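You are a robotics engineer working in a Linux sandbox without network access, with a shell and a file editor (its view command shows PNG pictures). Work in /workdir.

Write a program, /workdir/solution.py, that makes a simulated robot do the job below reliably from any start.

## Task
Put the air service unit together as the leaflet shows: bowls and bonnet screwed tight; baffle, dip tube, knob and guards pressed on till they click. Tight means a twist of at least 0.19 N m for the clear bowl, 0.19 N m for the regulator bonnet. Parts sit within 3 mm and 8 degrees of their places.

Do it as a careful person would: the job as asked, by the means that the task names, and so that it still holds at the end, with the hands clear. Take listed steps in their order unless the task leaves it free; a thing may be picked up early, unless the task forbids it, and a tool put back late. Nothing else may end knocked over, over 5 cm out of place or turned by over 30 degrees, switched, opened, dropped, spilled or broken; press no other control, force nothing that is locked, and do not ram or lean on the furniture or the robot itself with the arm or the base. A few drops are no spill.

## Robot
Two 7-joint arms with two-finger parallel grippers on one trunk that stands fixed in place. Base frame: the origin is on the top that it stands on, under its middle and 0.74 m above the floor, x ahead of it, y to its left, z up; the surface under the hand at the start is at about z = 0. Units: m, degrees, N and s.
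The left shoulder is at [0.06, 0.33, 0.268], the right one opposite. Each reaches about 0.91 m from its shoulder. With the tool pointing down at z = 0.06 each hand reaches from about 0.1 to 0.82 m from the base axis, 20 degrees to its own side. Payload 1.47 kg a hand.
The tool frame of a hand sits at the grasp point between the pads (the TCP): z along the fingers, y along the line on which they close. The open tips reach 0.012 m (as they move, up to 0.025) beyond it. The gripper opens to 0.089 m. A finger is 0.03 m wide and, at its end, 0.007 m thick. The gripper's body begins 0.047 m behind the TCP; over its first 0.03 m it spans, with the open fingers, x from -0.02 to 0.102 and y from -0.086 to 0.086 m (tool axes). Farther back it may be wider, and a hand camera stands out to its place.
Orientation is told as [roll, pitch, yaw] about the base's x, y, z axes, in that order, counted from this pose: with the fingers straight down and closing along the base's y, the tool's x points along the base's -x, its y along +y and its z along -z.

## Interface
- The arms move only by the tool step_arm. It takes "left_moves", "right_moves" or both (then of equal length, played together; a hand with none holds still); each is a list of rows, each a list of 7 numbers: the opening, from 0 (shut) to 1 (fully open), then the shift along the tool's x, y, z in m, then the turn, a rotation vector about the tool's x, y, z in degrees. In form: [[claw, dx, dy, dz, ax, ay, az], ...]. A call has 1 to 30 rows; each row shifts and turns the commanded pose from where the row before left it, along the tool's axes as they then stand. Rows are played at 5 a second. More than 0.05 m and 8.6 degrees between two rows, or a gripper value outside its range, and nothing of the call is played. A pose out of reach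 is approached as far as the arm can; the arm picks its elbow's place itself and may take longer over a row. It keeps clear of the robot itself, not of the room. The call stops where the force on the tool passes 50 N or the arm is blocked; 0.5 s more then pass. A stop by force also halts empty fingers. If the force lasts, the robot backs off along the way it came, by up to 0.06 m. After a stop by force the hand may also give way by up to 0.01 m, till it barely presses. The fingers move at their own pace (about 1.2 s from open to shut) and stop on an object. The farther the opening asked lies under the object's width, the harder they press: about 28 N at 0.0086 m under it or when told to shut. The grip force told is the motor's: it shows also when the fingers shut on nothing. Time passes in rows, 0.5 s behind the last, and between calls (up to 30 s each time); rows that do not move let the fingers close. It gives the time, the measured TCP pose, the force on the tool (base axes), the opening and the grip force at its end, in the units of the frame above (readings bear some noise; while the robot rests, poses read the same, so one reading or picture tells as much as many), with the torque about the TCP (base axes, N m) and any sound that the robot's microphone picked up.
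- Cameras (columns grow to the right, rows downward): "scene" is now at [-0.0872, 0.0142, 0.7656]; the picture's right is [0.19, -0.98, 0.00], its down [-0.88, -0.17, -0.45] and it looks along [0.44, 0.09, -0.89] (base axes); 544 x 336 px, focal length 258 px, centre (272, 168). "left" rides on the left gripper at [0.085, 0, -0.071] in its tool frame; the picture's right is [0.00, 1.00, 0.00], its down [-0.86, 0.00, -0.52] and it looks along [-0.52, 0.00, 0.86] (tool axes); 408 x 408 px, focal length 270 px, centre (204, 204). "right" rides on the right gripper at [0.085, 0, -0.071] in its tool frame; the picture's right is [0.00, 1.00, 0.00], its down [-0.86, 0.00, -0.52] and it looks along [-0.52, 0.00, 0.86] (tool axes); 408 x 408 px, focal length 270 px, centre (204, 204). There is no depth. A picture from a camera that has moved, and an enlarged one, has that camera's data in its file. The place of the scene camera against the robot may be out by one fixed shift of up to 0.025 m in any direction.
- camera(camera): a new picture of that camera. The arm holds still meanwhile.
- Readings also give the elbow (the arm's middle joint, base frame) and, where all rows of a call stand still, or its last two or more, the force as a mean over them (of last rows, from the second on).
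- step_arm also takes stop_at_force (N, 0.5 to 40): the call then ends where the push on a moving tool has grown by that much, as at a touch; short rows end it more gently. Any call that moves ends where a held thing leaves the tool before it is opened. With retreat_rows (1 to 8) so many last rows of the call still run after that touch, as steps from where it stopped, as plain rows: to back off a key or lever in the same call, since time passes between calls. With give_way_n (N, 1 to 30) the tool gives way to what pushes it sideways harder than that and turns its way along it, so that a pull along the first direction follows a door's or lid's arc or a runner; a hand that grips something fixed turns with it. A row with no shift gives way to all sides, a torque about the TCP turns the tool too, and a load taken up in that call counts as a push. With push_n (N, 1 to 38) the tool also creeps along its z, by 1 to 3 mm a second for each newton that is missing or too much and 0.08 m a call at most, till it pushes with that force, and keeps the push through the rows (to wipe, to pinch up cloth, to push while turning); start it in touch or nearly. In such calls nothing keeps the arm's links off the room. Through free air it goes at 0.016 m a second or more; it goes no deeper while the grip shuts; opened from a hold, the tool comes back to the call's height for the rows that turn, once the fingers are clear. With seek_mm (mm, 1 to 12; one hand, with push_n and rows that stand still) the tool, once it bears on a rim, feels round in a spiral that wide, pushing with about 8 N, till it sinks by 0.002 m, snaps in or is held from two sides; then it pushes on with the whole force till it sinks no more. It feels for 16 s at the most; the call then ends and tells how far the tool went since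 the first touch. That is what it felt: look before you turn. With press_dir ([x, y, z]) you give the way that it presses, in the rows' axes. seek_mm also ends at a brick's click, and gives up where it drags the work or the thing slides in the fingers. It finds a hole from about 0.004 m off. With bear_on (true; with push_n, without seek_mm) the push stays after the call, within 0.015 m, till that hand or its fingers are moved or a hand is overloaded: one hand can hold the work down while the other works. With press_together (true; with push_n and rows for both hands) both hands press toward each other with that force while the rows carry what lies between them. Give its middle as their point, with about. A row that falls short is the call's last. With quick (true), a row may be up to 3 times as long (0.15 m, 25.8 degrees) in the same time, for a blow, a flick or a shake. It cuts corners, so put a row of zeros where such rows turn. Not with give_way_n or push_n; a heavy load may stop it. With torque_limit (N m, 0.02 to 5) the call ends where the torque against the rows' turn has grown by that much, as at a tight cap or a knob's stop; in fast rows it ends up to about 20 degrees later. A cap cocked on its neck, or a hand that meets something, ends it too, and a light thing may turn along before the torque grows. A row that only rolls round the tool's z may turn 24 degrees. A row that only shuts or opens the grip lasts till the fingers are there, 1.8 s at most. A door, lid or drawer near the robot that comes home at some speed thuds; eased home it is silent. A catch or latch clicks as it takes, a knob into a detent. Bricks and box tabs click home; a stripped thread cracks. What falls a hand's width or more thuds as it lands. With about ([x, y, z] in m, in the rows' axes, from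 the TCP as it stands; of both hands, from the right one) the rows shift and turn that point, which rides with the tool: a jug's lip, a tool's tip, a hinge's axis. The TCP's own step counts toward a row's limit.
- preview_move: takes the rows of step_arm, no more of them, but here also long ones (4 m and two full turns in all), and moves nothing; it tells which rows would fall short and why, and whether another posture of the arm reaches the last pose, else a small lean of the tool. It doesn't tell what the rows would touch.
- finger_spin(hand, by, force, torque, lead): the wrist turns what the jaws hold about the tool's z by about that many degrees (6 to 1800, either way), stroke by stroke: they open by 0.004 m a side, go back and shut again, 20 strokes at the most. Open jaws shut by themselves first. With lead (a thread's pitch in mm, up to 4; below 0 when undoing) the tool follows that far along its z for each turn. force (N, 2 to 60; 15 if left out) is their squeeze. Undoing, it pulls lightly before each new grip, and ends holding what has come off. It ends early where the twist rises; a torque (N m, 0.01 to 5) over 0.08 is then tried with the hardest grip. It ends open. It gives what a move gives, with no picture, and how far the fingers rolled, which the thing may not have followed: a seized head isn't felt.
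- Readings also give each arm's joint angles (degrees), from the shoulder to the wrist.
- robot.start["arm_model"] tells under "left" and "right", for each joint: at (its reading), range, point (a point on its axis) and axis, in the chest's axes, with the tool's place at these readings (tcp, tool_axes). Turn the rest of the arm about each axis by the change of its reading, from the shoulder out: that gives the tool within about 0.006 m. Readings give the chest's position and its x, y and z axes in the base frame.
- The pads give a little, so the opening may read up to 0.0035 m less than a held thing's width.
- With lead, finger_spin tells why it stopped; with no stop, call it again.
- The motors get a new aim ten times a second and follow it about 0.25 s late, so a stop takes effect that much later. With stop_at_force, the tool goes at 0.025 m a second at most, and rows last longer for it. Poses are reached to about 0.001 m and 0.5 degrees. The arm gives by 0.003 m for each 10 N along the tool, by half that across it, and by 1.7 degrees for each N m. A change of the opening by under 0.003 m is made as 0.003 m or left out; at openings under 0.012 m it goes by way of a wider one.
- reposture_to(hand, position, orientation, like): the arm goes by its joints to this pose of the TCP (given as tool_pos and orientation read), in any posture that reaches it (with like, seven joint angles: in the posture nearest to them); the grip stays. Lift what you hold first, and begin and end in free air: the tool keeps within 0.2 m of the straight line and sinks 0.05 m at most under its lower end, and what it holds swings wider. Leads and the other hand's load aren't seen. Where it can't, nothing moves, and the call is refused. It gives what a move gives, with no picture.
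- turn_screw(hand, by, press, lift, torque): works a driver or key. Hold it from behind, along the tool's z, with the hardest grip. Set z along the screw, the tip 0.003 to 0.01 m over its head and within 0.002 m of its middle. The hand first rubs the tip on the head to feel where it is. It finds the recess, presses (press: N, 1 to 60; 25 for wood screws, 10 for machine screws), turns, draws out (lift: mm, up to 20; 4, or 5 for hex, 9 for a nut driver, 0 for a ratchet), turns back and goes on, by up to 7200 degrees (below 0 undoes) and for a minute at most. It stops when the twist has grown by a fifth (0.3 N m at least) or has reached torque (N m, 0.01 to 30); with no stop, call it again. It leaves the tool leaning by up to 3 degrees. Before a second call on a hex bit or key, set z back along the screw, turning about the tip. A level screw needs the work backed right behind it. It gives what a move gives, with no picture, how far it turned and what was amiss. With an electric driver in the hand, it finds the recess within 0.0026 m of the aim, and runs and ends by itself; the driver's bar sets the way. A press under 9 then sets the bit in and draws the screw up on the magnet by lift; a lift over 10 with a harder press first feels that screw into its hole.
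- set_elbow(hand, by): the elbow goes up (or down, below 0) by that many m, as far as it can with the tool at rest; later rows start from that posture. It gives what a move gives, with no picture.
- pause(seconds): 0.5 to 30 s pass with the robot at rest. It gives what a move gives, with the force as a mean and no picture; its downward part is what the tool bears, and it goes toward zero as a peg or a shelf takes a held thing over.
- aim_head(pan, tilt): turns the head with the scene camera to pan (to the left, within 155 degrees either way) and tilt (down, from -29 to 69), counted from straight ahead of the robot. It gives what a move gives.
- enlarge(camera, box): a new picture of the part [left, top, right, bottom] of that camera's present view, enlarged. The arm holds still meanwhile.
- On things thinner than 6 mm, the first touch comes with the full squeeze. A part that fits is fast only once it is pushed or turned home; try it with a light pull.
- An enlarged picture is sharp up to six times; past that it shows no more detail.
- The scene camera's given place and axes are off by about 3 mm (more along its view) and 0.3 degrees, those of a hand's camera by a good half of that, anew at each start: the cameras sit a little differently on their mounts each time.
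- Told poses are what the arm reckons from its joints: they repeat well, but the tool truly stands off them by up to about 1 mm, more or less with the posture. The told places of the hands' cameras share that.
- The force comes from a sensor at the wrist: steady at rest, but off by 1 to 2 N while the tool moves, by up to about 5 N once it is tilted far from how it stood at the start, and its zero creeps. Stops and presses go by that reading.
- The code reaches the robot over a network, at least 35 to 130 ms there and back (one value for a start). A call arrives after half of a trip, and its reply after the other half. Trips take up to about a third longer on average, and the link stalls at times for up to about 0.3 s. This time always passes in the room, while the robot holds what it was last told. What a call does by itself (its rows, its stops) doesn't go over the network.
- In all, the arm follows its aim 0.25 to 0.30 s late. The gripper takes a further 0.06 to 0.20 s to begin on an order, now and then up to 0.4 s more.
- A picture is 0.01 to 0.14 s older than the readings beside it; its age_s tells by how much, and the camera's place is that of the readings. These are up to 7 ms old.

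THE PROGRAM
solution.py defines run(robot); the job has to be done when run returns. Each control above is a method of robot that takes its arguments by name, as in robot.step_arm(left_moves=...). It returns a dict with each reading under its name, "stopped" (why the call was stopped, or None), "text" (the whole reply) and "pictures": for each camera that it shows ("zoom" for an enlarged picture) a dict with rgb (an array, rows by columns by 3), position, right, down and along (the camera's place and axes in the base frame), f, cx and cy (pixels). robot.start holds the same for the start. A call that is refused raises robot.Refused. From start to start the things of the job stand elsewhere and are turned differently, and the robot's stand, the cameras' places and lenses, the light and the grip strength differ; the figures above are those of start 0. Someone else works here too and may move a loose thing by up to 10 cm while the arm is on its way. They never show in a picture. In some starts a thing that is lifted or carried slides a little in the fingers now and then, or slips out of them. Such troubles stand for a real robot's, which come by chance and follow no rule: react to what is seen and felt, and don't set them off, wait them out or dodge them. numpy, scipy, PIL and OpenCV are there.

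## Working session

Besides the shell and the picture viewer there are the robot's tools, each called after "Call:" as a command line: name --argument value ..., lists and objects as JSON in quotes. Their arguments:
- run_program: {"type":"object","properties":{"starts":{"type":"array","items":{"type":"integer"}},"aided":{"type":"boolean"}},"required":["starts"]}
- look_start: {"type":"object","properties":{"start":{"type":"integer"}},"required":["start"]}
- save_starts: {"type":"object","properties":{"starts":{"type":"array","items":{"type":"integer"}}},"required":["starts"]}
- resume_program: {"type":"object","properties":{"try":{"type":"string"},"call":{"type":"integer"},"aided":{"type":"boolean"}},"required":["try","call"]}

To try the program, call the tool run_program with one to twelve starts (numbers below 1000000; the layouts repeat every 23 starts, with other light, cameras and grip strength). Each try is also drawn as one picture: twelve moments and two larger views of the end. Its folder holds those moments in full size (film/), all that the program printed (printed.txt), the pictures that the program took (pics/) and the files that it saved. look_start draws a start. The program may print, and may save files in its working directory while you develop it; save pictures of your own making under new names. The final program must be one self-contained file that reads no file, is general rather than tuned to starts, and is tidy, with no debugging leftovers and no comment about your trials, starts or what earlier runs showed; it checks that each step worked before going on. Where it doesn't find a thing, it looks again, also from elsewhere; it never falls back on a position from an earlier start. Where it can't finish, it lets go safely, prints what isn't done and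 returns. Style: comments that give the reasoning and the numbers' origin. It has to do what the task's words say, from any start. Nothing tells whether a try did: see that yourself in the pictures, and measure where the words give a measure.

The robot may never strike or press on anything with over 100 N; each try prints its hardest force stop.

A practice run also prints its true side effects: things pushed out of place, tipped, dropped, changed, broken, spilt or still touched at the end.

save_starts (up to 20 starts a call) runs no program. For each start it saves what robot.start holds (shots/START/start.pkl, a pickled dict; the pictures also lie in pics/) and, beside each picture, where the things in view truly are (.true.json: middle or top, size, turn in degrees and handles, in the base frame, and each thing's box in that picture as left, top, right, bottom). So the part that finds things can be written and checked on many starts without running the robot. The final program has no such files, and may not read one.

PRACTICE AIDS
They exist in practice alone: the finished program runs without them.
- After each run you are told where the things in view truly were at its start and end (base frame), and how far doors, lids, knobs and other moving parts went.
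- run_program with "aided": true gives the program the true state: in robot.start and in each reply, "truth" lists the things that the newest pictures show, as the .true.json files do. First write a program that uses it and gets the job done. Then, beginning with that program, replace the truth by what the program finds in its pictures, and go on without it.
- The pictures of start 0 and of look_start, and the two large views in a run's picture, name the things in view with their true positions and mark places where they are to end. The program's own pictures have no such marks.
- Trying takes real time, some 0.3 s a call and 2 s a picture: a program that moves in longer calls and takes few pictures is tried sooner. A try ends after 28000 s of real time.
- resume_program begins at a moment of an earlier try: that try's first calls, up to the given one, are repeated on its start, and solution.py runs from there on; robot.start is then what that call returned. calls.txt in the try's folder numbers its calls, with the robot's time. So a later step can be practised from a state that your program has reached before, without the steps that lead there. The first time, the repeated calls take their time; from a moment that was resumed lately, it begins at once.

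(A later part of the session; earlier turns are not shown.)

```bash
cd /workdir && cat src/00* src/10_geometry.py src/20_parts.py 2>/dev/null
```

```text
import math
from dataclasses import dataclass
from functools import cache

import cv2
import numpy as np
from scipy.ndimage import binary_fill_holes
from scipy.optimize import least_squares
from scipy.sparse.csgraph import dijkstra
from scipy.spatial import ConvexHull
from scipy.spatial.transform import Rotation

MM = 0.001
X, Y, Z = np.eye(3)
TOOL_DOWN = np.diag([-1.0, 1.0, -1.0])   # the pose that the robot calls [0, 0, 0]


class Trouble(Exception):
    """A step went wrong in a way that a new attempt may mend."""


# ---------------------------------------------------------------- geometry

def norm(v):
    return float(np.linalg.norm(v))


def unit(v):
    return np.asarray(v, float) / norm(v)


def flat(v):
    """The level part of a vector or point."""
    return np.array([v[0], v[1], 0.0])


def heading(degrees):
    return np.array([math.cos(math.radians(degrees)), math.sin(math.radians(degrees)), 0.0])


def turn(axis, degrees):
    return Rotation.from_rotvec(unit(axis) * degrees, degrees=True).as_matrix()


def angle(a, b):
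    return math.degrees(math.atan2(norm(np.cross(a, b)), float(np.dot(a, b))))


def swing(a, b):
    """The shortest rotation that takes direction a to direction b."""
    axis = np.cross(a, b)
    return np.eye(3) if norm(axis) < 1e-9 else turn(axis, angle(a, b))


def frame(z, x):
    """Axes with the given z, and x as near to the given one as it can be."""
    z = unit(z)
    if norm(np.cross(z, x)) < 1e-9:
        x = np.roll(z, 1) * [1, -1, 1]
    x = unit(x - np.dot(x, z) * z)
    return np.stack([x, np.cross(z, x), z], 1)


def circle(axis, count):
    """Unit vectors all round an axis."""
    a = np.linspace(0, 2 * np.pi, count, endpoint=False)
    return np.stack([np.cos(a), np.sin(a), 0 * a], 1) @ frame(axis, X).T


def spaced(a, b, count):
    return np.linspace(np.asarray(a, float), np.asarray(b, float), count)


class Box:
    def __init__(self, low, high, origin=np.zeros(3), axes=np.eye(3)):
        low, high = np.array(low, float), np.array(high, float)
        self.centre, self.axes, self.half = origin + axes @ (low + high) / 2, axes, (high - low) / 2
        self.reach = norm(self.half)

    def distance(self, points):
        d = np.abs((points - self.centre) @ self.axes) - self.half
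        return np.linalg.norm(np.maximum(d, 0), axis=-1) + np.minimum(d.max(-1), 0)

    def points(self):
        return self.centre + (np.mgrid[-1:1:5j, -1:1:5j, -1:1:5j].reshape(3, -1).T * self.half) @ self.axes.T


class Rod:
    """A solid cylinder between two points."""

    def __init__(self, a, b, radius):
        a, b = np.array(a, float), np.array(b, float)
        self.centre, self.axis, self.radius, self.half = (a + b) / 2, unit(b - a), radius, norm(b - a) / 2
        self.reach = math.hypot(radius, self.half)

    def distance(self, points):
        d = points - self.centre
        along = d @ self.axis
        out = np.sqrt(np.maximum((d * d).sum(-1) - along * along, 0)) - self.radius
        over = np.abs(along) - self.half
        return np.hypot(np.maximum(out, 0), np.maximum(over, 0)) + np.minimum(np.maximum(out, over), 0)

    def points(self):
        along = np.linspace(-self.half, self.half, 6)[:, None, None] * self.axis
        return (self.centre + along + self.radius * circle(self.axis, 16)).reshape(-1, 3)


def distance_to(solids, points, within=0.08):
    """Distance of each point from the nearest solid, exact up to `within`."""
    cloud = points.reshape(-1, 3)
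    low, high = cloud.min(0), cloud.max(0)
    best = np.full(len(cloud), within)
    for solid in solids:
        reach = solid.reach + within
        if norm(solid.centre - np.clip(solid.centre, low, high)) < reach:
            near = ((cloud - solid.centre) ** 2).sum(1) < reach ** 2
            best[near] = np.minimum(best[near], solid.distance(cloud[near]))
    return best.reshape(points.shape[:-1])


# ---------------------------------------------------------------- the parts

class Shape:
    """A turned part, given by its outer profile: (radius, height) in mm from the foot up."""

    def __init__(self, *profile):
        points = np.array([(0, profile[0][1]), *profile, (0, profile[-1][1])], float) * MM
        self.r, self.h = points.T
        self.height, self.radius = self.h[-1], self.r.max()
        self.diagonal = math.hypot(2 * self.radius, self.height)
        levels = np.linspace(0, self.height, 200)
        self.bulk = float(np.average(levels, weights=self.radius_at(levels) ** 2))   # height of its middle

    def radius_at(self, h):
        return np.interp(h, self.h + np.arange(len(self.h)) * 1e-9, self.r, left=0, right=0)

    def widest(self, low, high):
        return float(self.radius_at(np.linspace(low, high, 40)).max())

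    def solids(self, base, axis):
        steps = [i for i in range(len(self.h) - 1) if self.h[i + 1] - self.h[i] > 1.4 * MM]
        tops = [self.h[i] for i in steps[1:]] + [self.height]
        feet = [self.h[0]] + tops[:-1]
        return [Rod(base + foot * axis, base + top * axis, max(self.r[i], self.r[i + 1]))
                for i, foot, top in zip(steps, feet, tops)]

    def surface(self, base, axis, around=16):
        """Points on the profile's corners, all the way round."""
        return base + self.h[1:-1, None, None] * axis + self.r[1:-1, None, None] * circle(axis, around)

    def lift(self, axis):
        """How high the foot's middle is when the part rests on the table with this axis."""
        return float((self.r * norm(flat(axis)) - self.h * axis[2]).max())

    def rests(self):
        """The tilts at which it can rest: the sides of its section's hull that have the middle
        of its bulk well over them."""
        section = np.stack([np.concatenate([self.r, -self.r]), np.tile(self.h, 2)], 1)
        hull, tilts = ConvexHull(section), set()
        for (a, b), (across, along, offset) in zip(section[hull.simplices], hull.equations):
            over = np.dot([0, self.bulk] - a, unit(b - a))
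            if min(over, norm(b - a) - over) > 0.1 * abs(self.bulk * along + offset):
                tilts.add(round(math.degrees(math.atan2(abs(across), -along))))
        return sorted(tilts)

    def outline(self, base, axis, eye, pitch):
        """Points about `pitch` apart on the silhouette seen from `eye`, and their tangents."""
        axes = frame(axis, eye - base)
        ex, _, ez = (eye - base) @ axes
        r, h = self.r, self.h
        length = np.hypot(np.diff(r), np.diff(h))
        tr, th = np.diff(r) / length, np.diff(h) / length
        found = []
        for i in range(len(length)):
            # A cone's flank shows as the two lines along which the view grazes it.
            cos = (r[i] + tr[i] * (ez - h[i]) / th[i]) / max(ex, 1e-9) if th[i] > 0 else 2
            if abs(cos) < 1:
                s = np.arange(pitch / 2, length[i], pitch)
                for sin in (math.sqrt(1 - cos * cos), -math.sqrt(1 - cos * cos)):
                    tangent = np.array([tr[i] * cos, tr[i] * sin, th[i]])
                    points = [r[i] * cos, r[i] * sin, h[i]] + s[:, None] * tangent
                    found.append(np.hstack([points, np.tile(tangent, (len(s), 1))]))
            # An outer corner shows where one of its faces is turned to the eye and one away.
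            if i > 0 and tr[i - 1] * th[i] - th[i - 1] * tr[i] > 0:
                a = np.linspace(0, 2 * np.pi, max(12, int(2 * np.pi * r[i] / pitch)), endpoint=False)
                facing = [th[k] * (ex * np.cos(a) - r[i]) - tr[k] * (ez - h[i]) > 0 for k in (i - 1, i)]
                a = a[facing[0] != facing[1]]
                found.append(np.stack([r[i] * np.cos(a), r[i] * np.sin(a), h[i] + 0 * a,
                                       -np.sin(a), np.cos(a), 0 * a], 1))
        found = np.vstack(found)
        rays = [ex, 0, ez] - found[:, :3]
        rays /= np.linalg.norm(rays, axis=1, keepdims=True)
        steps = np.linspace(0, 1, 48)[1:] ** 1.5 * self.diagonal
        way = found[:, None, :3] + steps[:, None] * rays[:, None]
        hidden = (np.hypot(way[..., 0], way[..., 1]) < self.radius_at(way[..., 2]) - 0.1 * MM).any(1)
        return base + found[~hidden, :3] @ axes.T, found[~hidden, 3:] @ axes.T


class Kind:
    """A kind of part. `hold` is how high above its foot the fingertips are when it is held for
    fitting, and up to the height `clear` it hardly shows against the mat while it stands (both in
    mm). The keywords bound the shares of the colours that it shows in a picture."""

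    def __init__(self, name, profile, hold, reversible=False, clear=0, **colours):
        self.name, self.shape, self.reversible = name, Shape(*profile), reversible
        self.hold, self.clear = hold * MM, clear * MM
        self.colours = dict(red=(0, 0.02), warm=(0, 0.02), green=(0, 0.02), blue=(0, 0.02)) | colours
        self.rests = [tilt for tilt in self.shape.rests() if tilt <= 90 or not reversible]

    def likeness(self, shares):
        amiss = sum(max(low - shares[colour], shares[colour] - high, 0) for colour, (low, high) in self.colours.items())
        return math.exp(-amiss / 0.1)


# Outlines and colours as measured in enlarged pictures of the parts. Brass may glare nearly white.
MUCH, SOME, LITTLE = (0.35, 1), (0, 0.35), (0, 0.12)
RING = Kind("swirl ring", [(16.3, 0), (17, 0.7), (17, 9.3), (16.3, 10)], 2, True, warm=MUCH)
ELEMENT = Kind("filter element", [(12.4, 0), (13, 0.6), (13, 33.4), (12.4, 34)], 12, True, warm=MUCH, red=LITTLE)
BAFFLE = Kind("baffle", [(16, 0), (16, 3), (9, 3), (9, 16), (8, 17)], 5, dark=(0.25, 1))
DIP_TUBE = Kind("dip tube", [(9.5, 0), (10, 0.5), (10, 13.5), (9.5, 14), (4, 14), (4, 48), (6.4, 48), (7, 48.6),
                             (7, 58.8), (5.8, 60)], 44, green=MUCH, warm=SOME)
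POPPET_SPRING = Kind("poppet spring", [(6.8, 0), (7.3, 0.7), (7.3, 14.3), (6.8, 15)], 7, True)
POPPET = Kind("poppet", [(6.8, 0), (7.3, 0.5), (7.3, 9.5), (6.8, 10), (3, 10), (3, 17), (2, 18)], 11, warm=(0.08, 1))
DIAPHRAGM = Kind("diaphragm", [(20, 0), (20, 2.5), (14, 2.5), (14, 4.6), (13.6, 5), (7, 5), (7, 17.3), (5.3, 19)], 7,
                 dark=(0.25, 1))
MAIN_SPRING = Kind("main spring", [(9.5, 0), (10.4, 1.2), (10.4, 34.8), (9.5, 36)], 14, True, red=MUCH, warm=SOME)
BUTTON = Kind("spring button", [(12.5, 0), (13, 0.5), (13, 10), (12, 11)], 2, dark=LITTLE)
BONNET = Kind("bonnet", [(24.3, 0), (25, 0.7), (25, 18), (17.5, 26), (17.5, 63.3), (16.8, 64), (6, 64), (6, 74.5),
                         (4.5, 76)], 34, dark=MUCH)
KNOB = Kind("knob", [(18.3, 0), (19, 0.7), (19, 20.5), (17.5, 22)], 4, warm=MUCH, red=SOME)
BOWL = Kind("bowl", [(22, 0), (22, 82), (20.5, 86), (15, 89), (6, 89.5), (6, 93.5), (3, 93.5), (3, 99)], 52,
            clear=80, warm=(0, 0.2), dark=LITTLE)
GUARD = Kind("guard", [(25.2, 0), (25.6, 0.4), (25.6, 63.6), (25.2, 64)], 40, True, blue=MUCH)


class Part:
    """One part: where its foot is and which way it points, if that is known. While a hand holds
    it, `grip` tells the same in the tool's axes."""

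    def __init__(self, kind):
        self.kind, self.shape = kind, kind.shape
        self.base = self.axis = self.hand = self.grip = self.last_seen = None
        self.fitted = False

    def lose(self):
        """Forget where it is, but for a hint where to look first."""
        self.last_seen, self.base = self.base, None
        if self.hand:
            self.last_seen = self.hand.pose[0]
            self.hand.part = self.hand = None

    def solids(self):
        return self.shape.solids(self.base, self.axis)

    def middle(self):
        return self.base + self.axis * self.shape.height / 2

    def silhouette(self, view, above=0.0):
        return view.silhouette(self.shape, self.base, self.axis, above)
```

```bash
cd /workdir && cat src/30_edges.py src/40_room.py
```

```text
# ---------------------------------------------------------------- pictures and edges

class View:
    """A camera's place and lens; `fix` is its mounting error (shift, turn) in its own axes."""

    def __init__(self, eye, axes, f, middle, size, fix):
        self.told_eye, self.told_axes, self.f = np.array(eye, float), np.array(axes, float), f
        self.middle, self.size = np.array(middle, float), np.array(size)
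        self.mount(fix)

    def mount(self, fix):
        self.eye = self.told_eye + self.told_axes @ fix[:3]
        self.axes = self.told_axes @ Rotation.from_rotvec(fix[3:]).as_matrix()

    def shrunk(self, times):
        return View(self.eye, self.axes, self.f / times, self.middle / times, (self.size + times // 2) // times, np.zeros(6))

    def depth(self, points):
        return (points - self.eye) @ self.axes[:, 2]

    def pixels(self, points):
        d = (points - self.eye) @ self.axes
        return self.middle + self.f * d[..., :2] / np.maximum(d[..., 2:], 1e-3)

    def ground(self, pixels, z=0.0):
        """Where the rays through these pixels meet the level z."""
        d = (np.asarray(pixels, float) - self.middle) / self.f
        rays = np.concatenate([d, np.ones_like(d[..., :1])], -1) @ self.axes.T
        return self.eye + rays * (z - self.eye[2]) / np.minimum(rays[..., 2:], -1e-3)

    def grain(self, point):
        """The size of a pixel at that point, in m."""
        return max(float(self.depth(point)), 0.02) / self.f

    def inside(self, pixels, border=0):
        return ((pixels > border) & (pixels < self.size - border)).all(-1)

    def normals(self, points, tangents):
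        at = self.pixels(points)
        along = self.pixels(points + 1e-4 * tangents) - at
        along /= np.linalg.norm(along, axis=1, keepdims=True) + 1e-12
        return at, along[:, ::-1] * [1, -1]

    def visible(self, points, screens):
        """Which points lie in the picture with none of the solids in front of them."""
        seen = self.inside(self.pixels(points), 4) & (self.depth(points) > 0.02)
        if screens and len(points):
            rays = self.eye - points
            rays /= np.linalg.norm(rays, axis=1, keepdims=True)
            way = points[:, None] + rays[:, None] * np.linspace(0.04, 0.37, 44)[:, None] ** 2
            seen &= distance_to(screens, way, 0.002).min(1) > 0
        return seen

    def patch(self, clouds):
        """The pixels that the hulls of these clouds of points cover."""
        mask = np.zeros(self.size[::-1], np.uint8)
        for cloud in clouds:
            cloud = cloud[self.depth(cloud) > 0.02]
            if len(cloud):
                corners = np.clip(self.pixels(cloud) - 0.5, -2e4, 2e4) * 8
                cv2.fillConvexPoly(mask, cv2.convexHull(corners.round().astype(np.int32)), 1, shift=3)
        return mask > 0

    def silhouette(self, shape, base, axis, above=0.0):
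        rings = shape.surface(base, axis, 20)[shape.h[1:-1] >= above]
        return self.patch(np.concatenate([rings[:-1], rings[1:]], 1))

    def box_round(self, points):
        """The smallest enlargement box that shows these points; past six times it gains nothing."""
        at = np.clip(self.pixels(points.reshape(-1, 3)), 0, self.size)
        half = self.size * np.clip(((at.max(0) - at.min(0)) / self.size).max(), 1 / 6, 0.98) / 2
        centre = np.clip((at.max(0) + at.min(0)) / 2, half, self.size - half)
        return [int(round(c)) for c in (*(centre - half), *(centre + half))]


class Picture(View):
    def __init__(self, told):
        super().__init__(told["position"], np.array([told["right"], told["down"], told["along"]]).T,
                         told["f"], (told["cx"], told["cy"]), told["rgb"].shape[1::-1], np.zeros(6))
        self.rgb = told["rgb"]
        self.smooth = cv2.GaussianBlur(self.rgb.astype(np.float32), (0, 0), 0.8)

    def colours(self, pixels):
        at = np.asarray(pixels - 0.5, np.float32).reshape(len(pixels), -1, 2)
        found = cv2.remap(self.smooth, at, None, cv2.INTER_LINEAR, borderMode=cv2.BORDER_REPLICATE)
        return found.reshape(*pixels.shape[:-1], 3)

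    def edges(self, at, normals, width):
        """Offset along each normal to the likeliest edge within `width` pixels, and its contrast."""
        t = np.arange(-width - 1, width + 1.01, 0.5)
        line = at[:, None] + t[:, None] * normals[:, None]
        sideways = (normals[:, ::-1] * [1, -1])[:, None]
        seen = sum(self.colours(line + k * sideways) for k in (-1.5, 0, 1.5)) / 3
        slope = np.linalg.norm(seen[:, 2:] - seen[:, :-2], axis=2)
        t = t[2:-2]
        left, mid, right = slope[:, :-2], slope[:, 1:-1], slope[:, 2:]
        # Past some contrast an edge is simply there, and the nearer one wins over a brighter one.
        merit = (mid >= left) * (mid > right) * mid / (mid + 6) * np.exp(-(t / width) ** 2)
        best = (np.arange(len(at)), merit.argmax(1))
        bend = np.minimum(left[best] - 2 * mid[best] + right[best], -1e-6)
        offset = t[best[1]] + np.clip(0.25 * (left[best] - right[best]) / bend, -0.25, 0.25)
        return offset, mid[best] * (merit[best] > 0)

    def edge_maps(self):
        """How much of an edge there is at each pixel, for twelve directions of its normal."""
        gx, gy = (cv2.Sobel(self.smooth, cv2.CV_32F, *d, scale=1 / 8) for d in ((1, 0), (0, 1)))
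        xx, xy, yy = (gx * gx).sum(2), (gx * gy).sum(2), (gy * gy).sum(2)
        across = [np.sqrt(np.maximum(xx * math.cos(a) ** 2 + xy * math.sin(2 * a) + yy * math.sin(a) ** 2, 0))
                  for a in np.arange(12) * np.pi / 12]
        maps = [np.maximum(across[k] - across[k - 6], 0) for k in range(12)]
        return [cv2.GaussianBlur(cv2.dilate(m / (m + 4), np.ones((3, 3))), (0, 0), 1.2) for m in maps]

    def best_shift(self, maps, points, tangents, reach):
        """The shift in pixels, up to `reach`, that lays these edges best on the picture's."""
        at, normals = self.normals(points, tangents)
        keep = self.inside(at, 2)
        slots = np.round(np.arctan2(normals[:, 1], normals[:, 0]) * 12 / np.pi).astype(int) % 12
        padded = [np.pad(m, reach, constant_values=0.1) for m in maps]
        votes = np.zeros((2 * reach + 1,) * 2, np.float32)
        for (u, v), k in zip(at[keep].astype(int), slots[keep]):
            votes += padded[k][v:v + 2 * reach + 1, u:u + 2 * reach + 1]
        v, u = np.unravel_index(votes.argmax(), votes.shape)
        return np.array([u - reach, v - reach]), votes[v, u] / max(len(at), 1)


def shifts(directions, sigma):
    return [(np.concatenate([d, np.zeros(3)]), sigma) for d in directions]


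def turns(directions, degrees):
    return [(np.concatenate([np.zeros(3), d]), math.radians(degrees)) for d in directions]


def fit_edges(pictures, model, pivot, freedoms, widths=(6, 4, 3, 2, 2)):
    """Move a rigid model onto the pictures' edges.

    model(picture, shift, rotation) gives its visible edge points and tangents after it was
    turned about `pivot` and shifted; `freedoms` are the motions allowed, each with how far it is
    likely to go. Returns the shift, the rotation and the share of the edges that were found.
    """
    twists = np.array([twist * sigma for twist, sigma in freedoms])
    amount, share = np.zeros(len(twists)), 0.0
    for width in widths:
        motion = amount @ twists
        normal, pull, hits = np.eye(len(twists)), -amount, []
        for picture in pictures:
            points, tangents = model(picture, motion[:3], Rotation.from_rotvec(motion[3:]).as_matrix())
            if len(points) < 8:
                continue
            at, normals = picture.normals(points, tangents)
            offset, contrast = picture.edges(at, normals, width)
            arms = points - pivot - motion[:3]
            slopes = np.stack([((picture.pixels(points + 1e-3 * (t[:3] + np.cross(t[3:], arms))) - at)
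                                * normals).sum(1) / 1e-3 for t in twists], 1)
            weight = contrast / (contrast + 6) / (1 + (2.5 * offset / width) ** 2) ** 2
            normal += slopes.T @ (weight[:, None] * slopes)
            pull = pull + slopes.T @ (weight * offset)
            hits.append((contrast > 3) & (np.abs(offset) < 1.5))
        amount = amount + np.linalg.solve(normal, pull)
        share = float(np.concatenate(hits).mean()) if hits else 0.0
    motion = amount @ twists
    return motion[:3], Rotation.from_rotvec(motion[3:]).as_matrix(), share


def fit_shape(pictures, shape, base, axis, freedoms, screens=(), **how):
    """The pose near (base, axis) at which a turned shape fits the pictures, and how well."""
    pivot = base + axis * shape.height / 2

    def model(picture, shift, rotation):
        points, tangents = shape.outline(pivot + shift + rotation @ (base - pivot), rotation @ axis,
                                         picture.eye, 3 * picture.grain(pivot))
        seen = picture.visible(points, screens)
        return points[seen], tangents[seen]

    shift, rotation, share = fit_edges(pictures, model, pivot, freedoms, **how)
    return pivot + shift + rotation @ (base - pivot), rotation @ axis, share


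def search_shape(picture, shape, base, axis, reach, yaws=(0,)):
    """Slide (and turn) a shape over the level it rests on to where its outline fits best."""
    pivot, maps, tries = base + axis * shape.height / 2, picture.edge_maps(), []
    for yaw in yaws:
        turned = turn(Z, yaw) @ axis
        edges = shape.outline(pivot - turned * shape.height / 2, turned, picture.eye, 4 * picture.grain(pivot))
        shift, merit = picture.best_shift(maps, *edges, int(reach / picture.grain(pivot)))
        tries.append((merit, picture.ground(picture.pixels(pivot) + shift, pivot[2]), turned))
    _, pivot, axis = max(tries, key=lambda t: t[0])
    return pivot - axis * shape.height / 2, axis


# ---------------------------------------------------------------- the bench

# The unit's stations lie on a row 88.5 mm apart; each is a turned boss on a block 56 mm high.
STATION_Y = dict(filter=0.0885, regulator=0.0, oiler=-0.0885)
STATION_SHAPES = dict(
    filter=Shape((18.3, 56), (18.3, 65.5), (17.8, 66), (4, 66), (4, 118), (2.7, 119.5)),
    regulator=Shape((25, 56), (25, 72), (20.8, 72), (20.8, 81.3), (20.1, 82)),
    oiler=Shape((18.3, 56), (18.3, 65.5), (17.8, 66), (3, 66), (3, 79.3), (1.8, 80.5)))
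# The bright faces that mark the stations in a picture: their height and the radii of their rims.
RIMS = dict(filter=(0.066, [0.0177]), oiler=(0.066, [0.0177]), regulator=(0.082, [0.01975, 0.00925]))
BLOCK_TOP = 0.056
PLATE = np.array([0.040, 0.151, 0.006])
LEAFLET_LEAN, LEAFLET_HALF_WIDTH, LEAFLET_LENGTH = 26.0, 0.21, 0.296
TABLE = Box((-2, -2, -1), (2, 2, 0))
# The robot's own mast: its foot, the bracket on it and the pole that leans back.
MAST = [Rod((0, 0, 0), (0, 0, 0.092), 0.048), Box((-0.115, -0.028, 0.088), (0.071, 0.028, 0.115)),
        Rod((-0.01, 0, 0.11), (-0.2, 0, 0.72), 0.024), Box((-0.22, -0.07, 0.69), (-0.04, 0.07, 0.86))]


class Room:
    """The unit, the bench round it and the parts on it. The unit's axes have their origin under
    the regulator, x toward the leaflet and y toward the filter."""

    def __init__(self, origin, axes):
        self.origin, self.axes, self.parts = origin, axes, []
        self.leaflet = np.array([0.166, 0.025, 0.0])   # middle of its lower edge, in the unit's axes
        self.mat = np.array([[-0.43, -0.6], [0.39, 0.6]])   # walls stand on its far and left edges

    def place(self, points):
        return self.origin + np.asarray(points, float) @ self.axes.T

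    def local(self, points):
        return (points - self.origin) @ self.axes

    def station(self, name):
        return self.place([0, STATION_Y[name], 0])

    def box(self, low, high):
        return Box(low, high, self.origin, self.axes)

    def unit_solids(self):
        solids = [self.box(PLATE * [-1, -1, 0], PLATE), self.box((-0.031, -0.122, 0), (0.031, 0.122, 0.056)),
                  self.box((-0.011, -0.140, 0), (0.011, 0.140, 0.042)),       # air ports
                  self.box((-0.047, -0.015, 0.010), (0, 0.015, 0.042))]       # gauge
        for name, shape in STATION_SHAPES.items():
            solids += shape.solids(self.station(name), Z)
        return solids

    def fixed_solids(self):
        """The unit with what has been fitted to it, and the leaflet with its prop."""
        solids = self.unit_solids() + [
            Box((0, -LEAFLET_HALF_WIDTH, 0), (0.08, LEAFLET_HALF_WIDTH, LEAFLET_LENGTH),
                self.place(self.leaflet), self.axes @ turn(Y, LEAFLET_LEAN)),
            self.box(self.leaflet + [0.05, -LEAFLET_HALF_WIDTH, 0], self.leaflet + [0.22, LEAFLET_HALF_WIDTH, 0.1])]
        return solids + [solid for part in self.parts if part.fitted for solid in part.solids()]

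    def loose(self, skip=None):
        """The parts that are known to lie on the mat."""
        return [part for part in self.parts if part is not skip and part.base is not None and not (part.hand or part.fitted)]

    def solids(self, skip=None):
        """All that an arm must keep off, the table's top aside."""
        (_, right), (back, left) = self.mat
        return self.fixed_solids() + [solid for part in self.loose(skip) for solid in part.solids()] + [
            self.box((back, -2, -1), (2, 2, 2)), self.box((-2, left, -1), (2, 2, 2)),
            # The next bench, with someone else's small parts and leaflet on it.
            self.box((-0.4, -2, 0), (back, right - 0.03, 0.08)), self.box((0.08, -2, 0), (back, right - 0.1, 0.33))]

    def rim_centre(self, name):
        return self.station(name) + RIMS[name][0] * Z

    def rim_edges(self, name, pitch):
        """Points and tangents of a station's bright rims."""
        spokes = np.vstack([radius * circle(Z, max(16, int(2 * np.pi * radius / pitch))) for radius in RIMS[name][1]])
        return self.rim_centre(name) + spokes, np.cross(Z, spokes) / np.linalg.norm(spokes, axis=1, keepdims=True)


def polygon_edges(corners, pitch):
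    """Points and tangents along a chain of corners."""
    points, tangents = [], []
    for a, b in zip(corners[:-1], corners[1:]):
        points.append(spaced(a, b, max(3, int(norm(b - a) / pitch)))[1:-1])
        tangents.append(np.tile(unit(b - a), (len(points[-1]), 1)))
    return np.vstack(points), np.vstack(tangents)
```

```bash
cd /workdir && cat src/50_arm.py
```

```text
# ---------------------------------------------------------------- the arms

FULL_GAP = 0.089
HALF_FINGER = 0.016   # half a finger's width
HOVER = 0.09          # the hand comes straight down on things from this far above them
SWINGS = (0, -35, 35, -70, 70)   # the elbow's places that are tried


def tip_reach(gap):
    """How far the tips stand beyond the TCP: the fingers swing on links 55 mm long, and reach
    farthest (25.7 mm) at an opening of 18 mm."""
    return 0.0257 - 0.055 + math.sqrt(0.055 ** 2 - ((gap - 0.018) / 2) ** 2)


def gripper_balls(gap):
    """Balls (x, y, z, radius in the tool's axes) that fill the gripper at this opening."""
    tip, pad = tip_reach(gap), gap / 2
    knuckle = (0.048 + 0.36 * gap, -0.040 - 0.33 * gap)
    side = [(x, pad + 0.0035, tip - z, 0.004) for x in np.linspace(-0.013, 0.013, 5)
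            for z in (0.003, 0.009, 0.016, 0.024, 0.033, 0.042)]
    side += [(0, pad + 0.007, tip - z, 0.008) for z in (0.018, 0.028, 0.038)]
    side += [(0, y, z, 0.012) for y, z in spaced((pad + 0.009, tip - 0.047), knuckle, 4)]
    side += [(x, y, -0.055, 0.009) for x in (-0.015, 0.015) for y in (0.008, 0.025, 0.042)]
    side += [(0, 0.030, -0.072, 0.025), (0, 0.022, -0.100, 0.032), (0, 0.015, -0.130, 0.037)]
    middle = [(0, 0, -0.072, 0.025), (-0.045, 0, -0.099, 0.027),   # palm, and the box on its back
              (0.094, 0, -0.081, 0.021), (0.07, 0, -0.097, 0.01), (0.05, 0, -0.11, 0.01)]   # camera
    return np.vstack([side, np.array(side) * [1, -1, 1, 1], middle])


def leaning(lean, yaw):
    """Tool axes with the camera toward the heading `yaw` and its side raised by `lean`."""
    return turn(Z, yaw) @ turn(Y, -lean) @ frame(-Z, X)


def carried(balls, positions, axes):
    """The centres of tool-fixed balls for a batch of tool poses."""
    return positions[:, None] + balls[:, :3] @ axes.transpose(0, 2, 1)


def nearest(a, a_radii, b, b_radii):
    """The least gap between two sets of balls, for each member of a batch."""
    square = (a * a).sum(-1)[..., :, None] + (b * b).sum(-1)[..., None, :] - 2 * a @ np.swapaxes(b, -1, -2)
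    return (np.sqrt(np.maximum(square, 0)) - a_radii[:, None] - b_radii).min((-1, -2))


class Chain:
    """An arm's joints, from the model that the robot tells; works on batches of postures."""

    COLUMN, UPPER, FORE, WRIST = slice(0, 7), slice(7, 13), slice(13, 26), slice(26, 31)

    def __init__(self, start, side):
        model, chest = start["arm_model"][side], np.array(start["chest axes"]).T
        self.at, (self.low, self.high) = np.array(model["at"]), np.array(model["range"]).T
        self.points = np.array(model["point"]) @ chest.T + start["chest position"]
        self.joints = np.array([unit(a) for a in model["axis"]]) @ chest.T
        self.tcp = chest @ model["tcp"] + start["chest position"]
        self.tool = Rotation.from_matrix(chest @ np.array(model["tool_axes"]).T).as_matrix()
        self.mirror = -1 if side == "left" else 1

    def forward(self, postures):
        """Joint points, joint axes, TCP and tool axes."""
        postures = np.atleast_2d(postures)
        rotation, shift = np.tile(np.eye(3), (len(postures), 1, 1)), np.zeros((len(postures), 3))
        points, joints = np.empty((2, len(postures), 7, 3))
        for j, (point, joint) in enumerate(zip(self.points, self.joints)):
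            points[:, j], joints[:, j] = rotation @ point + shift, rotation @ joint
            by, cross = np.radians(postures[:, j] - self.at[j])[:, None, None], np.cross(np.eye(3), joint)
            rotation = rotation @ (np.eye(3) + np.sin(by) * cross + (1 - np.cos(by)) * (cross @ cross))
            shift = points[:, j] - rotation @ point
        return points, joints, rotation @ self.tcp + shift, rotation @ self.tool

    def solve(self, positions, axes, postures, rounds=25):
        """Damped Newton steps to these tool poses. The third joint, which swings the elbow, is kept."""
        postures, free = np.array(postures, float), [0, 1, 3, 4, 5, 6]
        for _ in range(rounds):
            points, joints, tcp, tool = self.forward(postures)
            twist = Rotation.from_matrix(axes @ tool.transpose(0, 2, 1)).as_rotvec()
            miss = np.hstack([positions - tcp, 0.3 * twist])
            slopes = np.concatenate([np.cross(joints, tcp[:, None] - points), 0.3 * joints], 2)[:, free]
            step = np.linalg.solve(slopes @ slopes.transpose(0, 2, 1) + 1e-4 * np.eye(6), slopes @ miss[..., None])[..., 0]
            postures[:, free] += np.degrees(step / np.maximum(1, 2 * np.abs(step).max(1, keepdims=True)))
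        postures[:, ::2] = (postures[:, ::2] + 180) % 360 - 180
        inside = ((postures > self.low + 6) & (postures < self.high - 6)).all(1)
        return postures, inside & (np.linalg.norm(miss, axis=1) < 5e-4)

    def postures(self, positions, axes, swings):
        """Elbow-up postures that reach these poses, and the number of the pose that each reaches."""
        wrists = positions - 0.25 * axes[:, :, 2] - self.points[0]
        bearings = self.mirror * np.degrees(np.arctan2(wrists[:, 1], wrists[:, 0]))
        seeds = [(bearing - s, -10, s, 125, roll, 65, 0) for bearing in bearings for s in swings for roll in (-45, 45)]
        which = np.repeat(np.arange(len(positions)), 2 * len(swings))
        found, good = self.solve(positions[which], axes[which], seeds)
        good[1::2] &= ~(good[::2] & (np.abs(found[::2] - found[1::2]).max(1) < 2))
        return found[good], which[good]

    def balls(self, postures):
        """Balls that fill the arm (the links sit beside their joints), and the tool's pose."""
        points, joints, tcp, tool = self.forward(postures)
        shoulder, elbow, wrist, flange = points[:, 1], points[:, 3], points[:, 4], points[:, 6]
        up, fore = (points[:, 2] - shoulder) / 0.293, joints[:, 4] * self.mirror
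        a, b, c = (joints[:, j] * self.mirror for j in (1, 3, 5))
        links = [(shoulder - 0.23 * Z, shoulder, 0.052, 6), (shoulder - 0.02 * a, shoulder, 0.052, 1),
                 (shoulder + 0.085 * a, shoulder + 0.085 * a + 0.12 * up, 0.052, 3),
                 (shoulder + 0.13 * up, shoulder + 0.23 * up, 0.052, 3),
                 (elbow + 0.02 * b, elbow - 0.085 * b, 0.052, 3),
                 (elbow - 0.08 * b + 0.05 * fore, wrist - 0.25 * fore - 0.075 * b, 0.05, 2),
                 (wrist - 0.26 * fore, wrist - 0.14 * fore, 0.045, 4),
                 (wrist - 0.11 * fore - 0.045 * c, wrist - 0.07 * c, 0.04, 4),
                 (wrist, flange - 0.095 * tool[:, :, 2], 0.047, 3), (flange - 0.05 * tool[:, :, 2], flange, 0.042, 2)]
        centres = np.stack([p + k * (q - p) for p, q, _, n in links for k in np.linspace(0, 1, n)], 1)
        return centres, np.concatenate([[r] * n for _, _, r, n in links]), tcp, tool


class Hand:
    """One arm with its gripper and camera. `aim` is the commanded pose, which the robot keeps from
    call to call; the tool itself rests up to a millimetre off it."""

    def __init__(self, link, side):
        self.link, self.side, self.chain = link, side, Chain(link.reply, side)
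        self.room = self.other = self.part = self.parked = None
        self.aim, self.opening = self.pose, FULL_GAP
        self.fix, self.stations = np.zeros(6), None
        self.lens = Picture(link.reply["pictures"][side])
        position, axes = self.pose
        self.camera = axes.T @ (self.lens.eye - position), axes.T @ self.lens.axes

    def reading(self, name):
        return np.array(self.link.reply[f"{self.side}_{name}"], float)

    @property
    def pose(self):
        turned = Rotation.from_euler("xyz", self.reading("orientation"), degrees=True)
        return self.reading("tool_pos"), turned.as_matrix() @ TOOL_DOWN

    @property
    def posture(self):
        return self.reading("joint angles")

    @property
    def gap(self):
        return float(self.reading("finger_gap"))

    def held(self):
        """Where the held part's foot is, and its axis."""
        position, axes = self.pose
        return position + axes @ self.part.grip.base, axes @ self.part.grip.axis

    # -- seeing

    def view(self, pose=None):
        position, axes = self.pose if pose is None else pose
        return View(position + axes @ self.camera[0], axes @ self.camera[1], self.lens.f,
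                    self.lens.middle, self.lens.size, self.fix)

    def look(self, points=None):
        """A picture from this hand, enlarged round the points if some are given. The camera's told
        place is off by a millimetre or two in a way that doesn't turn with the hand, so it is
        reckoned from the tool's instead."""
        picture = self.link.picture(self.side, None if points is None else self.view().box_round(points))
        picture.told_eye = self.pose[0] + picture.told_axes @ self.camera[1].T @ self.camera[0]
        picture.mount(self.fix)
        return picture

    def fingers(self):
        position, axes = self.pose
        tip, pad = tip_reach(self.gap), self.gap / 2
        return [Box((-HALF_FINGER, y, -0.05), (HALF_FINGER, y + 0.010, tip), position, axes)
                for y in (pad, -pad - 0.010)]

    def in_the_way(self):
        """Clouds of points whose hulls hide the gripper, and what it holds, in its own pictures."""
        position, axes = self.pose
        tip, pad = tip_reach(self.gap), self.gap / 2
        finger = [(pad, tip), (pad + 0.008, tip), (pad, tip - 0.05), (pad + 0.015, tip - 0.05), (pad + 0.015, tip - 0.014)]
        links = [(pad, tip - 0.05), (pad + 0.004, tip - 0.034), (pad + 0.02, tip - 0.034), (0.004, -0.06),
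                 (0.064 + 0.36 * self.gap, -0.032 - 0.33 * self.gap), (0.064 + 0.36 * self.gap, -0.08), (0.004, -0.08)]
        clouds = [[(x, side * y, z) for y, z in outline for x in (-half, half)]
                  for outline, half in ((finger, HALF_FINGER), (links, 0.02)) for side in (1, -1)]
        held = self.part.shape.solids(*self.held()) if self.part else []
        return [position + np.array(cloud) @ axes.T for cloud in clouds] + [solid.points() for solid in held]

    # -- keeping clear

    def robot_solids(self):
        """The mast, and the arms' feet with the plugs behind them."""
        feet = [flat(hand.chain.points[0]) for hand in (self, self.other)]
        return MAST + [Rod(foot, foot + 0.012 * Z, 0.065) for foot in feet] + [
            Box((-0.115, -0.03, 0), (0, 0.03, 0.065), foot) for foot in feet]

    def tool_balls(self, gap=None):
        balls = gripper_balls(self.gap if gap is None else gap)
        if self.part is None:
            return balls
        points = self.part.shape.surface(self.part.grip.base, self.part.grip.axis, 10).reshape(-1, 3)
        return np.vstack([balls, np.hstack([points, np.full((len(points), 1), 2 * MM)])])

    def body(self, posture=None, with_tool=True):
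        """The centres and radii of all this arm's balls."""
        centres, radii, tcp, tool = self.chain.balls(self.posture if posture is None else posture)
        balls = self.tool_balls()[:None if with_tool else 0]
        return np.vstack([centres[0], carried(balls, tcp, tool)[0]]), np.concatenate([radii, balls[:, 3]])

    def tool_slack(self, positions, axes, balls, solids):
        """How far the gripper stays from the solids and the robot's stand at each of these poses."""
        centres = carried(balls, positions, axes)
        gaps = np.minimum(distance_to(solids, centres), distance_to(self.robot_solids(), centres) - 0.008)
        return (gaps - balls[:, 3]).min(1)

    def arm_slack(self, postures, balls, other=None):
        """How far the arm stays from the room, from itself and from the other arm, less a margin
        for the coarseness of its balls."""
        centres, radii, tcp, tool = self.chain.balls(postures)
        moving, wrist, inner = slice(Chain.UPPER.start, None), Chain.WRIST, slice(0, Chain.UPPER.stop)
        gaps = np.minimum(distance_to(self.room.solids() + MAST, centres[:, moving], 0.15), centres[:, moving, 2])
        slack = (gaps - radii[moving]).min(1) - 0.008
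        coarse = balls[(balls[:, 3] > 5 * MM) | (np.arange(len(balls)) % 3 == 0)]
        hand = np.concatenate([centres[:, wrist], carried(coarse, tcp, tool)], 1)
        sizes = np.concatenate([radii[wrist], coarse[:, 3]])
        slack = np.minimum(slack, nearest(hand, sizes, centres[:, inner], radii[inner]) - 0.012)
        slack = np.minimum(slack, nearest(hand[:, 5:], sizes[5:], centres[:, Chain.FORE], radii[Chain.FORE]) - 0.012)
        whole = np.concatenate([centres[:, Chain.UPPER.start:wrist.start], hand], 1)
        sizes = np.concatenate([radii[Chain.UPPER.start:wrist.start], sizes])
        return np.minimum(slack, nearest(whole, sizes, *(other or self.other.body())) - 0.012)

    def slack(self, postures, gap=None):
        balls = self.tool_balls(gap)
        _, _, tcp, tool = self.chain.forward(postures)
        return np.minimum(self.arm_slack(postures, balls), self.tool_slack(tcp, tool, balls, self.room.solids() + [TABLE]))

    def strain(self, postures):
        """A cost for postures that are twisted, stretched, near a joint's end, near a singular wrist or far away."""
        room_left = np.minimum(postures - self.chain.low, self.chain.high - postures)
        return (np.abs(postures[:, 2]) / 150 + np.maximum(0, np.abs(postures[:, 4]) - 70) / 60
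                + np.maximum(0, 20 - room_left).sum(1) / 15 + np.maximum(0, 20 - np.abs(postures[:, 5])) / 20
                + np.maximum(0, 75 - postures[:, 3]) / 25 + np.abs(postures - self.posture).max(1) / 600)

    def options(self, positions, axes, swings=SWINGS, gap=None, least=0.015):
        """Clear postures for free-air poses: (cost, number of the pose, posture), best first."""
        postures, which = self.chain.postures(np.array(positions), np.array(axes), swings)
        if not len(postures):
            return []
        slack = self.slack(postures, gap)
        cost = self.strain(postures) + np.maximum(0, 0.04 - slack) * 25
        return [(cost[i], which[i], postures[i]) for i in np.argsort(cost) if slack[i] > least]

    def approaches(self, positions, axes, balls, solids, rise=HOVER):
        """Ways of coming straight down on these poses while the other hand is parked:
        (cost, number of the pose, posture above it), best first."""
        slack = self.tool_slack(positions, axes, balls, solids)
        for height in np.linspace(0, rise, 5)[1:]:
            clear = slack > 0.003
            if clear.any():
                slack[clear] = np.minimum(slack[clear], self.tool_slack(positions[clear] + height * Z, axes[clear], balls, solids))
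        clear = np.flatnonzero(slack > 0.003)
        if not len(clear):
            return []
        above, which = self.chain.postures(positions[clear] + rise * Z, axes[clear], SWINGS)
        if not len(above):
            return []
        which = clear[which]
        below, good = self.chain.solve(positions[which], axes[which], above, rounds=8)
        parked = self.other.body(self.other.parked)
        spare = np.minimum(self.arm_slack(above, balls, parked), self.arm_slack(below, balls, parked))
        good &= (spare > 0.005) & (np.abs(above - below).max(1) < 45)
        cost = ((self.strain(above) + self.strain(below)) / 2 + np.maximum(0, 0.04 - spare) * 25
                + np.maximum(0, 0.015 - slack[which]) * 120)
        return [(cost[i], which[i], above[i]) for i in np.argsort(cost) if good[i]]

    # -- moving through free air

    def route(self, goal):
        """A chain of postures to the goal with clear joint-space lines between them. The lines of a
        random road map are checked only as the shortest way comes to need them."""
        start, pace = self.posture, np.array([0.5, 0.5, 0.35, 0.4, 0.25, 0.25, 0.1]) * math.pi / 180
        ends = self.slack(np.array([start, goal]))

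        def clear(a, b):
            way = spaced(a, b, int(np.abs(b - a) @ pace / 0.012) + 2)
            need = np.minimum(0.02, np.minimum(ends[0] - 0.002 + 0.05 * np.abs(way - start) @ pace,
                                               ends[1] - 0.002 + 0.05 * np.abs(way - goal) @ pace))
            return (self.slack(way) > need).all()

        if clear(start, goal):
            return [goal]
        _, _, tcp, tool = self.chain.forward(np.array([start, goal] * 2))
        lifted, good = self.chain.solve(tcp + np.outer([0.07, 0.07, 0.16, 0.16], Z), tool, [start, goal] * 2)
        dice = np.random.default_rng(0)
        for spread in (15, 30, 50):
            nodes = start + dice.random((90, 1)) * (goal - start) + dice.normal(0, spread, (90, 7))
            nodes = np.clip(nodes - [0, 0, 0, spread / 2, 0, 0, 0], self.chain.low + 8, self.chain.high - 8)
            nodes = np.vstack([start, goal, lifted[good], nodes[self.slack(nodes) > 0.025]])
            length, known = np.abs(nodes[:, None] - nodes) @ pace + 0.15, set()
            for _ in range(150):
                before = dijkstra(length, indices=1, return_predecessors=True)[1]
                if before[0] < 0:
                    break
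                way = [0]
                while way[-1] != 1:
                    way.append(before[way[-1]])
                for a, b in zip(way, way[1:]):
                    if (a, b) not in known and not clear(nodes[a], nodes[b]):
                        length[a, b] = length[b, a] = 0
                        break
                    known.add((a, b))
                else:
                    return list(nodes[way[1:]])
        raise Trouble(f"the {self.side} arm finds no clear way")

    def travel(self, goal, pose=None):
        """Go to a posture; `pose` is the tool's exact pose there."""
        route = self.route(goal)
        while route:
            _, _, tcp, tool = self.chain.forward(spaced(self.posture, route[0], 9))
            # The robot takes a joint-space line only if the tool stays near the straight one;
            # a line that it doesn't take is halved.
            bulge = np.linalg.norm(tcp - spaced(tcp[0], tcp[-1], 9), axis=1).max()
            position, axes = (tcp[-1], tool[-1]) if len(route) > 1 or pose is None else pose
            if bulge < 0.12 and tcp[:, 2].min() > min(tcp[0, 2], tcp[-1, 2]) - 0.03 and self.reposture(position, axes, route[0]):
                route.pop(0)
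            elif np.abs(route[0] - self.posture).max() > 15:
                route.insert(0, (self.posture + route[0]) / 2)
            else:
                raise Trouble(f"the robot won't move its {self.side} arm that way")

    def reposture(self, position, axes, posture):
        """One joint-space line; tells whether the robot took it."""
        angles = Rotation.from_matrix(axes @ TOOL_DOWN).as_euler("xyz", degrees=True)
        try:
            self.link.call("reposture_to", hand=self.side, position=position.tolist(),
                           orientation=angles.tolist(), like=posture.tolist())
        except Trouble:
            return False
        if self.link.reply["stopped"] or norm(self.pose[0] - position) > 0.01:
            self.aim = self.pose
            raise Trouble(f"the {self.side} arm was stopped on its way")
        self.aim = position, axes
        return True

    def go(self, positions, axes, costs=None, **how):
        """Go to the best of these free-air poses that can be reached, and tell its number."""
        options = self.options(positions, axes, **how)
        if costs is not None:
            options.sort(key=lambda option: option[0] + costs[option[1]])
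        for _, k, posture in options[:5]:
            try:
                self.travel(posture, (positions[k], axes[k]))
                return k
            except Trouble:
                continue
        raise Trouble(f"the {self.side} hand can't get where it should")

    # -- moving along straight lines

    def rows(self, position, axes, step):
        start, facing = self.aim
        twist = Rotation.from_matrix(facing.T @ axes).as_rotvec(degrees=True)
        count = max(1, math.ceil(norm(position - start) / step), math.ceil(norm(twist) / 7))
        each, rows = Rotation.from_rotvec(twist / count, degrees=True).as_matrix(), []
        for _ in range(count):
            rows.append([self.opening / FULL_GAP, *(facing.T @ (position - start) / count), *(twist / count)])
            facing = facing @ each
        return np.array(rows).tolist()

    def play(self, rows, **how):
        return self.link.call("step_arm", **{f"{self.side}_moves": rows}, **how)

    def move(self, position, axes=None, step=0.02, **how):
        """Move in a straight line; tells whether the tool got there without being stopped."""
        start, axes = self.aim[0], self.aim[1] if axes is None else axes
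        rows = self.rows(position, axes, step)
        for first in range(0, len(rows), 30):
            if self.play(rows[first:first + 30], **how)["stopped"]:
                # A stop leaves the aim on the line, as far along as the tool got.
                way = (position - start) / max(norm(position - start), 1e-9)
                along = start + way * np.dot(self.pose[0] - start, way)
                self.aim = (along, axes) if angle(axes[:, 0], self.pose[1][:, 0]) < 1 else self.pose
                break
        else:
            self.aim = position, axes
        if norm(self.pose[0] - self.aim[0]) > 0.012:
            self.aim = self.pose
            return False
        return not self.link.reply["stopped"]

    def rise(self, by=HOVER):
        return self.move(self.aim[0] + by * Z, step=0.015)

    def still(self, rows, **how):
        return self.play([[self.opening / FULL_GAP, 0, 0, 0, 0, 0, 0]] * rows, **how)

    def open(self, gap):
        self.opening = float(np.clip(gap, 0, FULL_GAP))
        self.still(1)

    def push(self, force, rows, **how):
        """Creep along the fingers till they push with this force."""
        self.still(rows, push_n=force, **how)
        self.aim = self.pose[0], self.aim[1]


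class Link:
    """The robot's controls, with the newest reply and the sounds heard so far."""

    def __init__(self, robot):
        self.robot, self.reply, self.sounds = robot, robot.start, []

    def call(self, control, **arguments):
        try:
            reply = getattr(self.robot, control)(**arguments)
        except self.robot.Refused as refusal:
            raise Trouble(f"{control} was refused: {refusal}") from None
        self.reply = {**self.reply, **reply}
        if reply.get("heard"):
            self.sounds.append(str(reply["heard"]))
        return reply

    def picture(self, camera, box=None):
        if box is None:
            return Picture(self.call("camera", camera=camera)["pictures"][camera])
        return Picture(self.call("enlarge", camera=camera, box=box)["pictures"]["zoom"])
```

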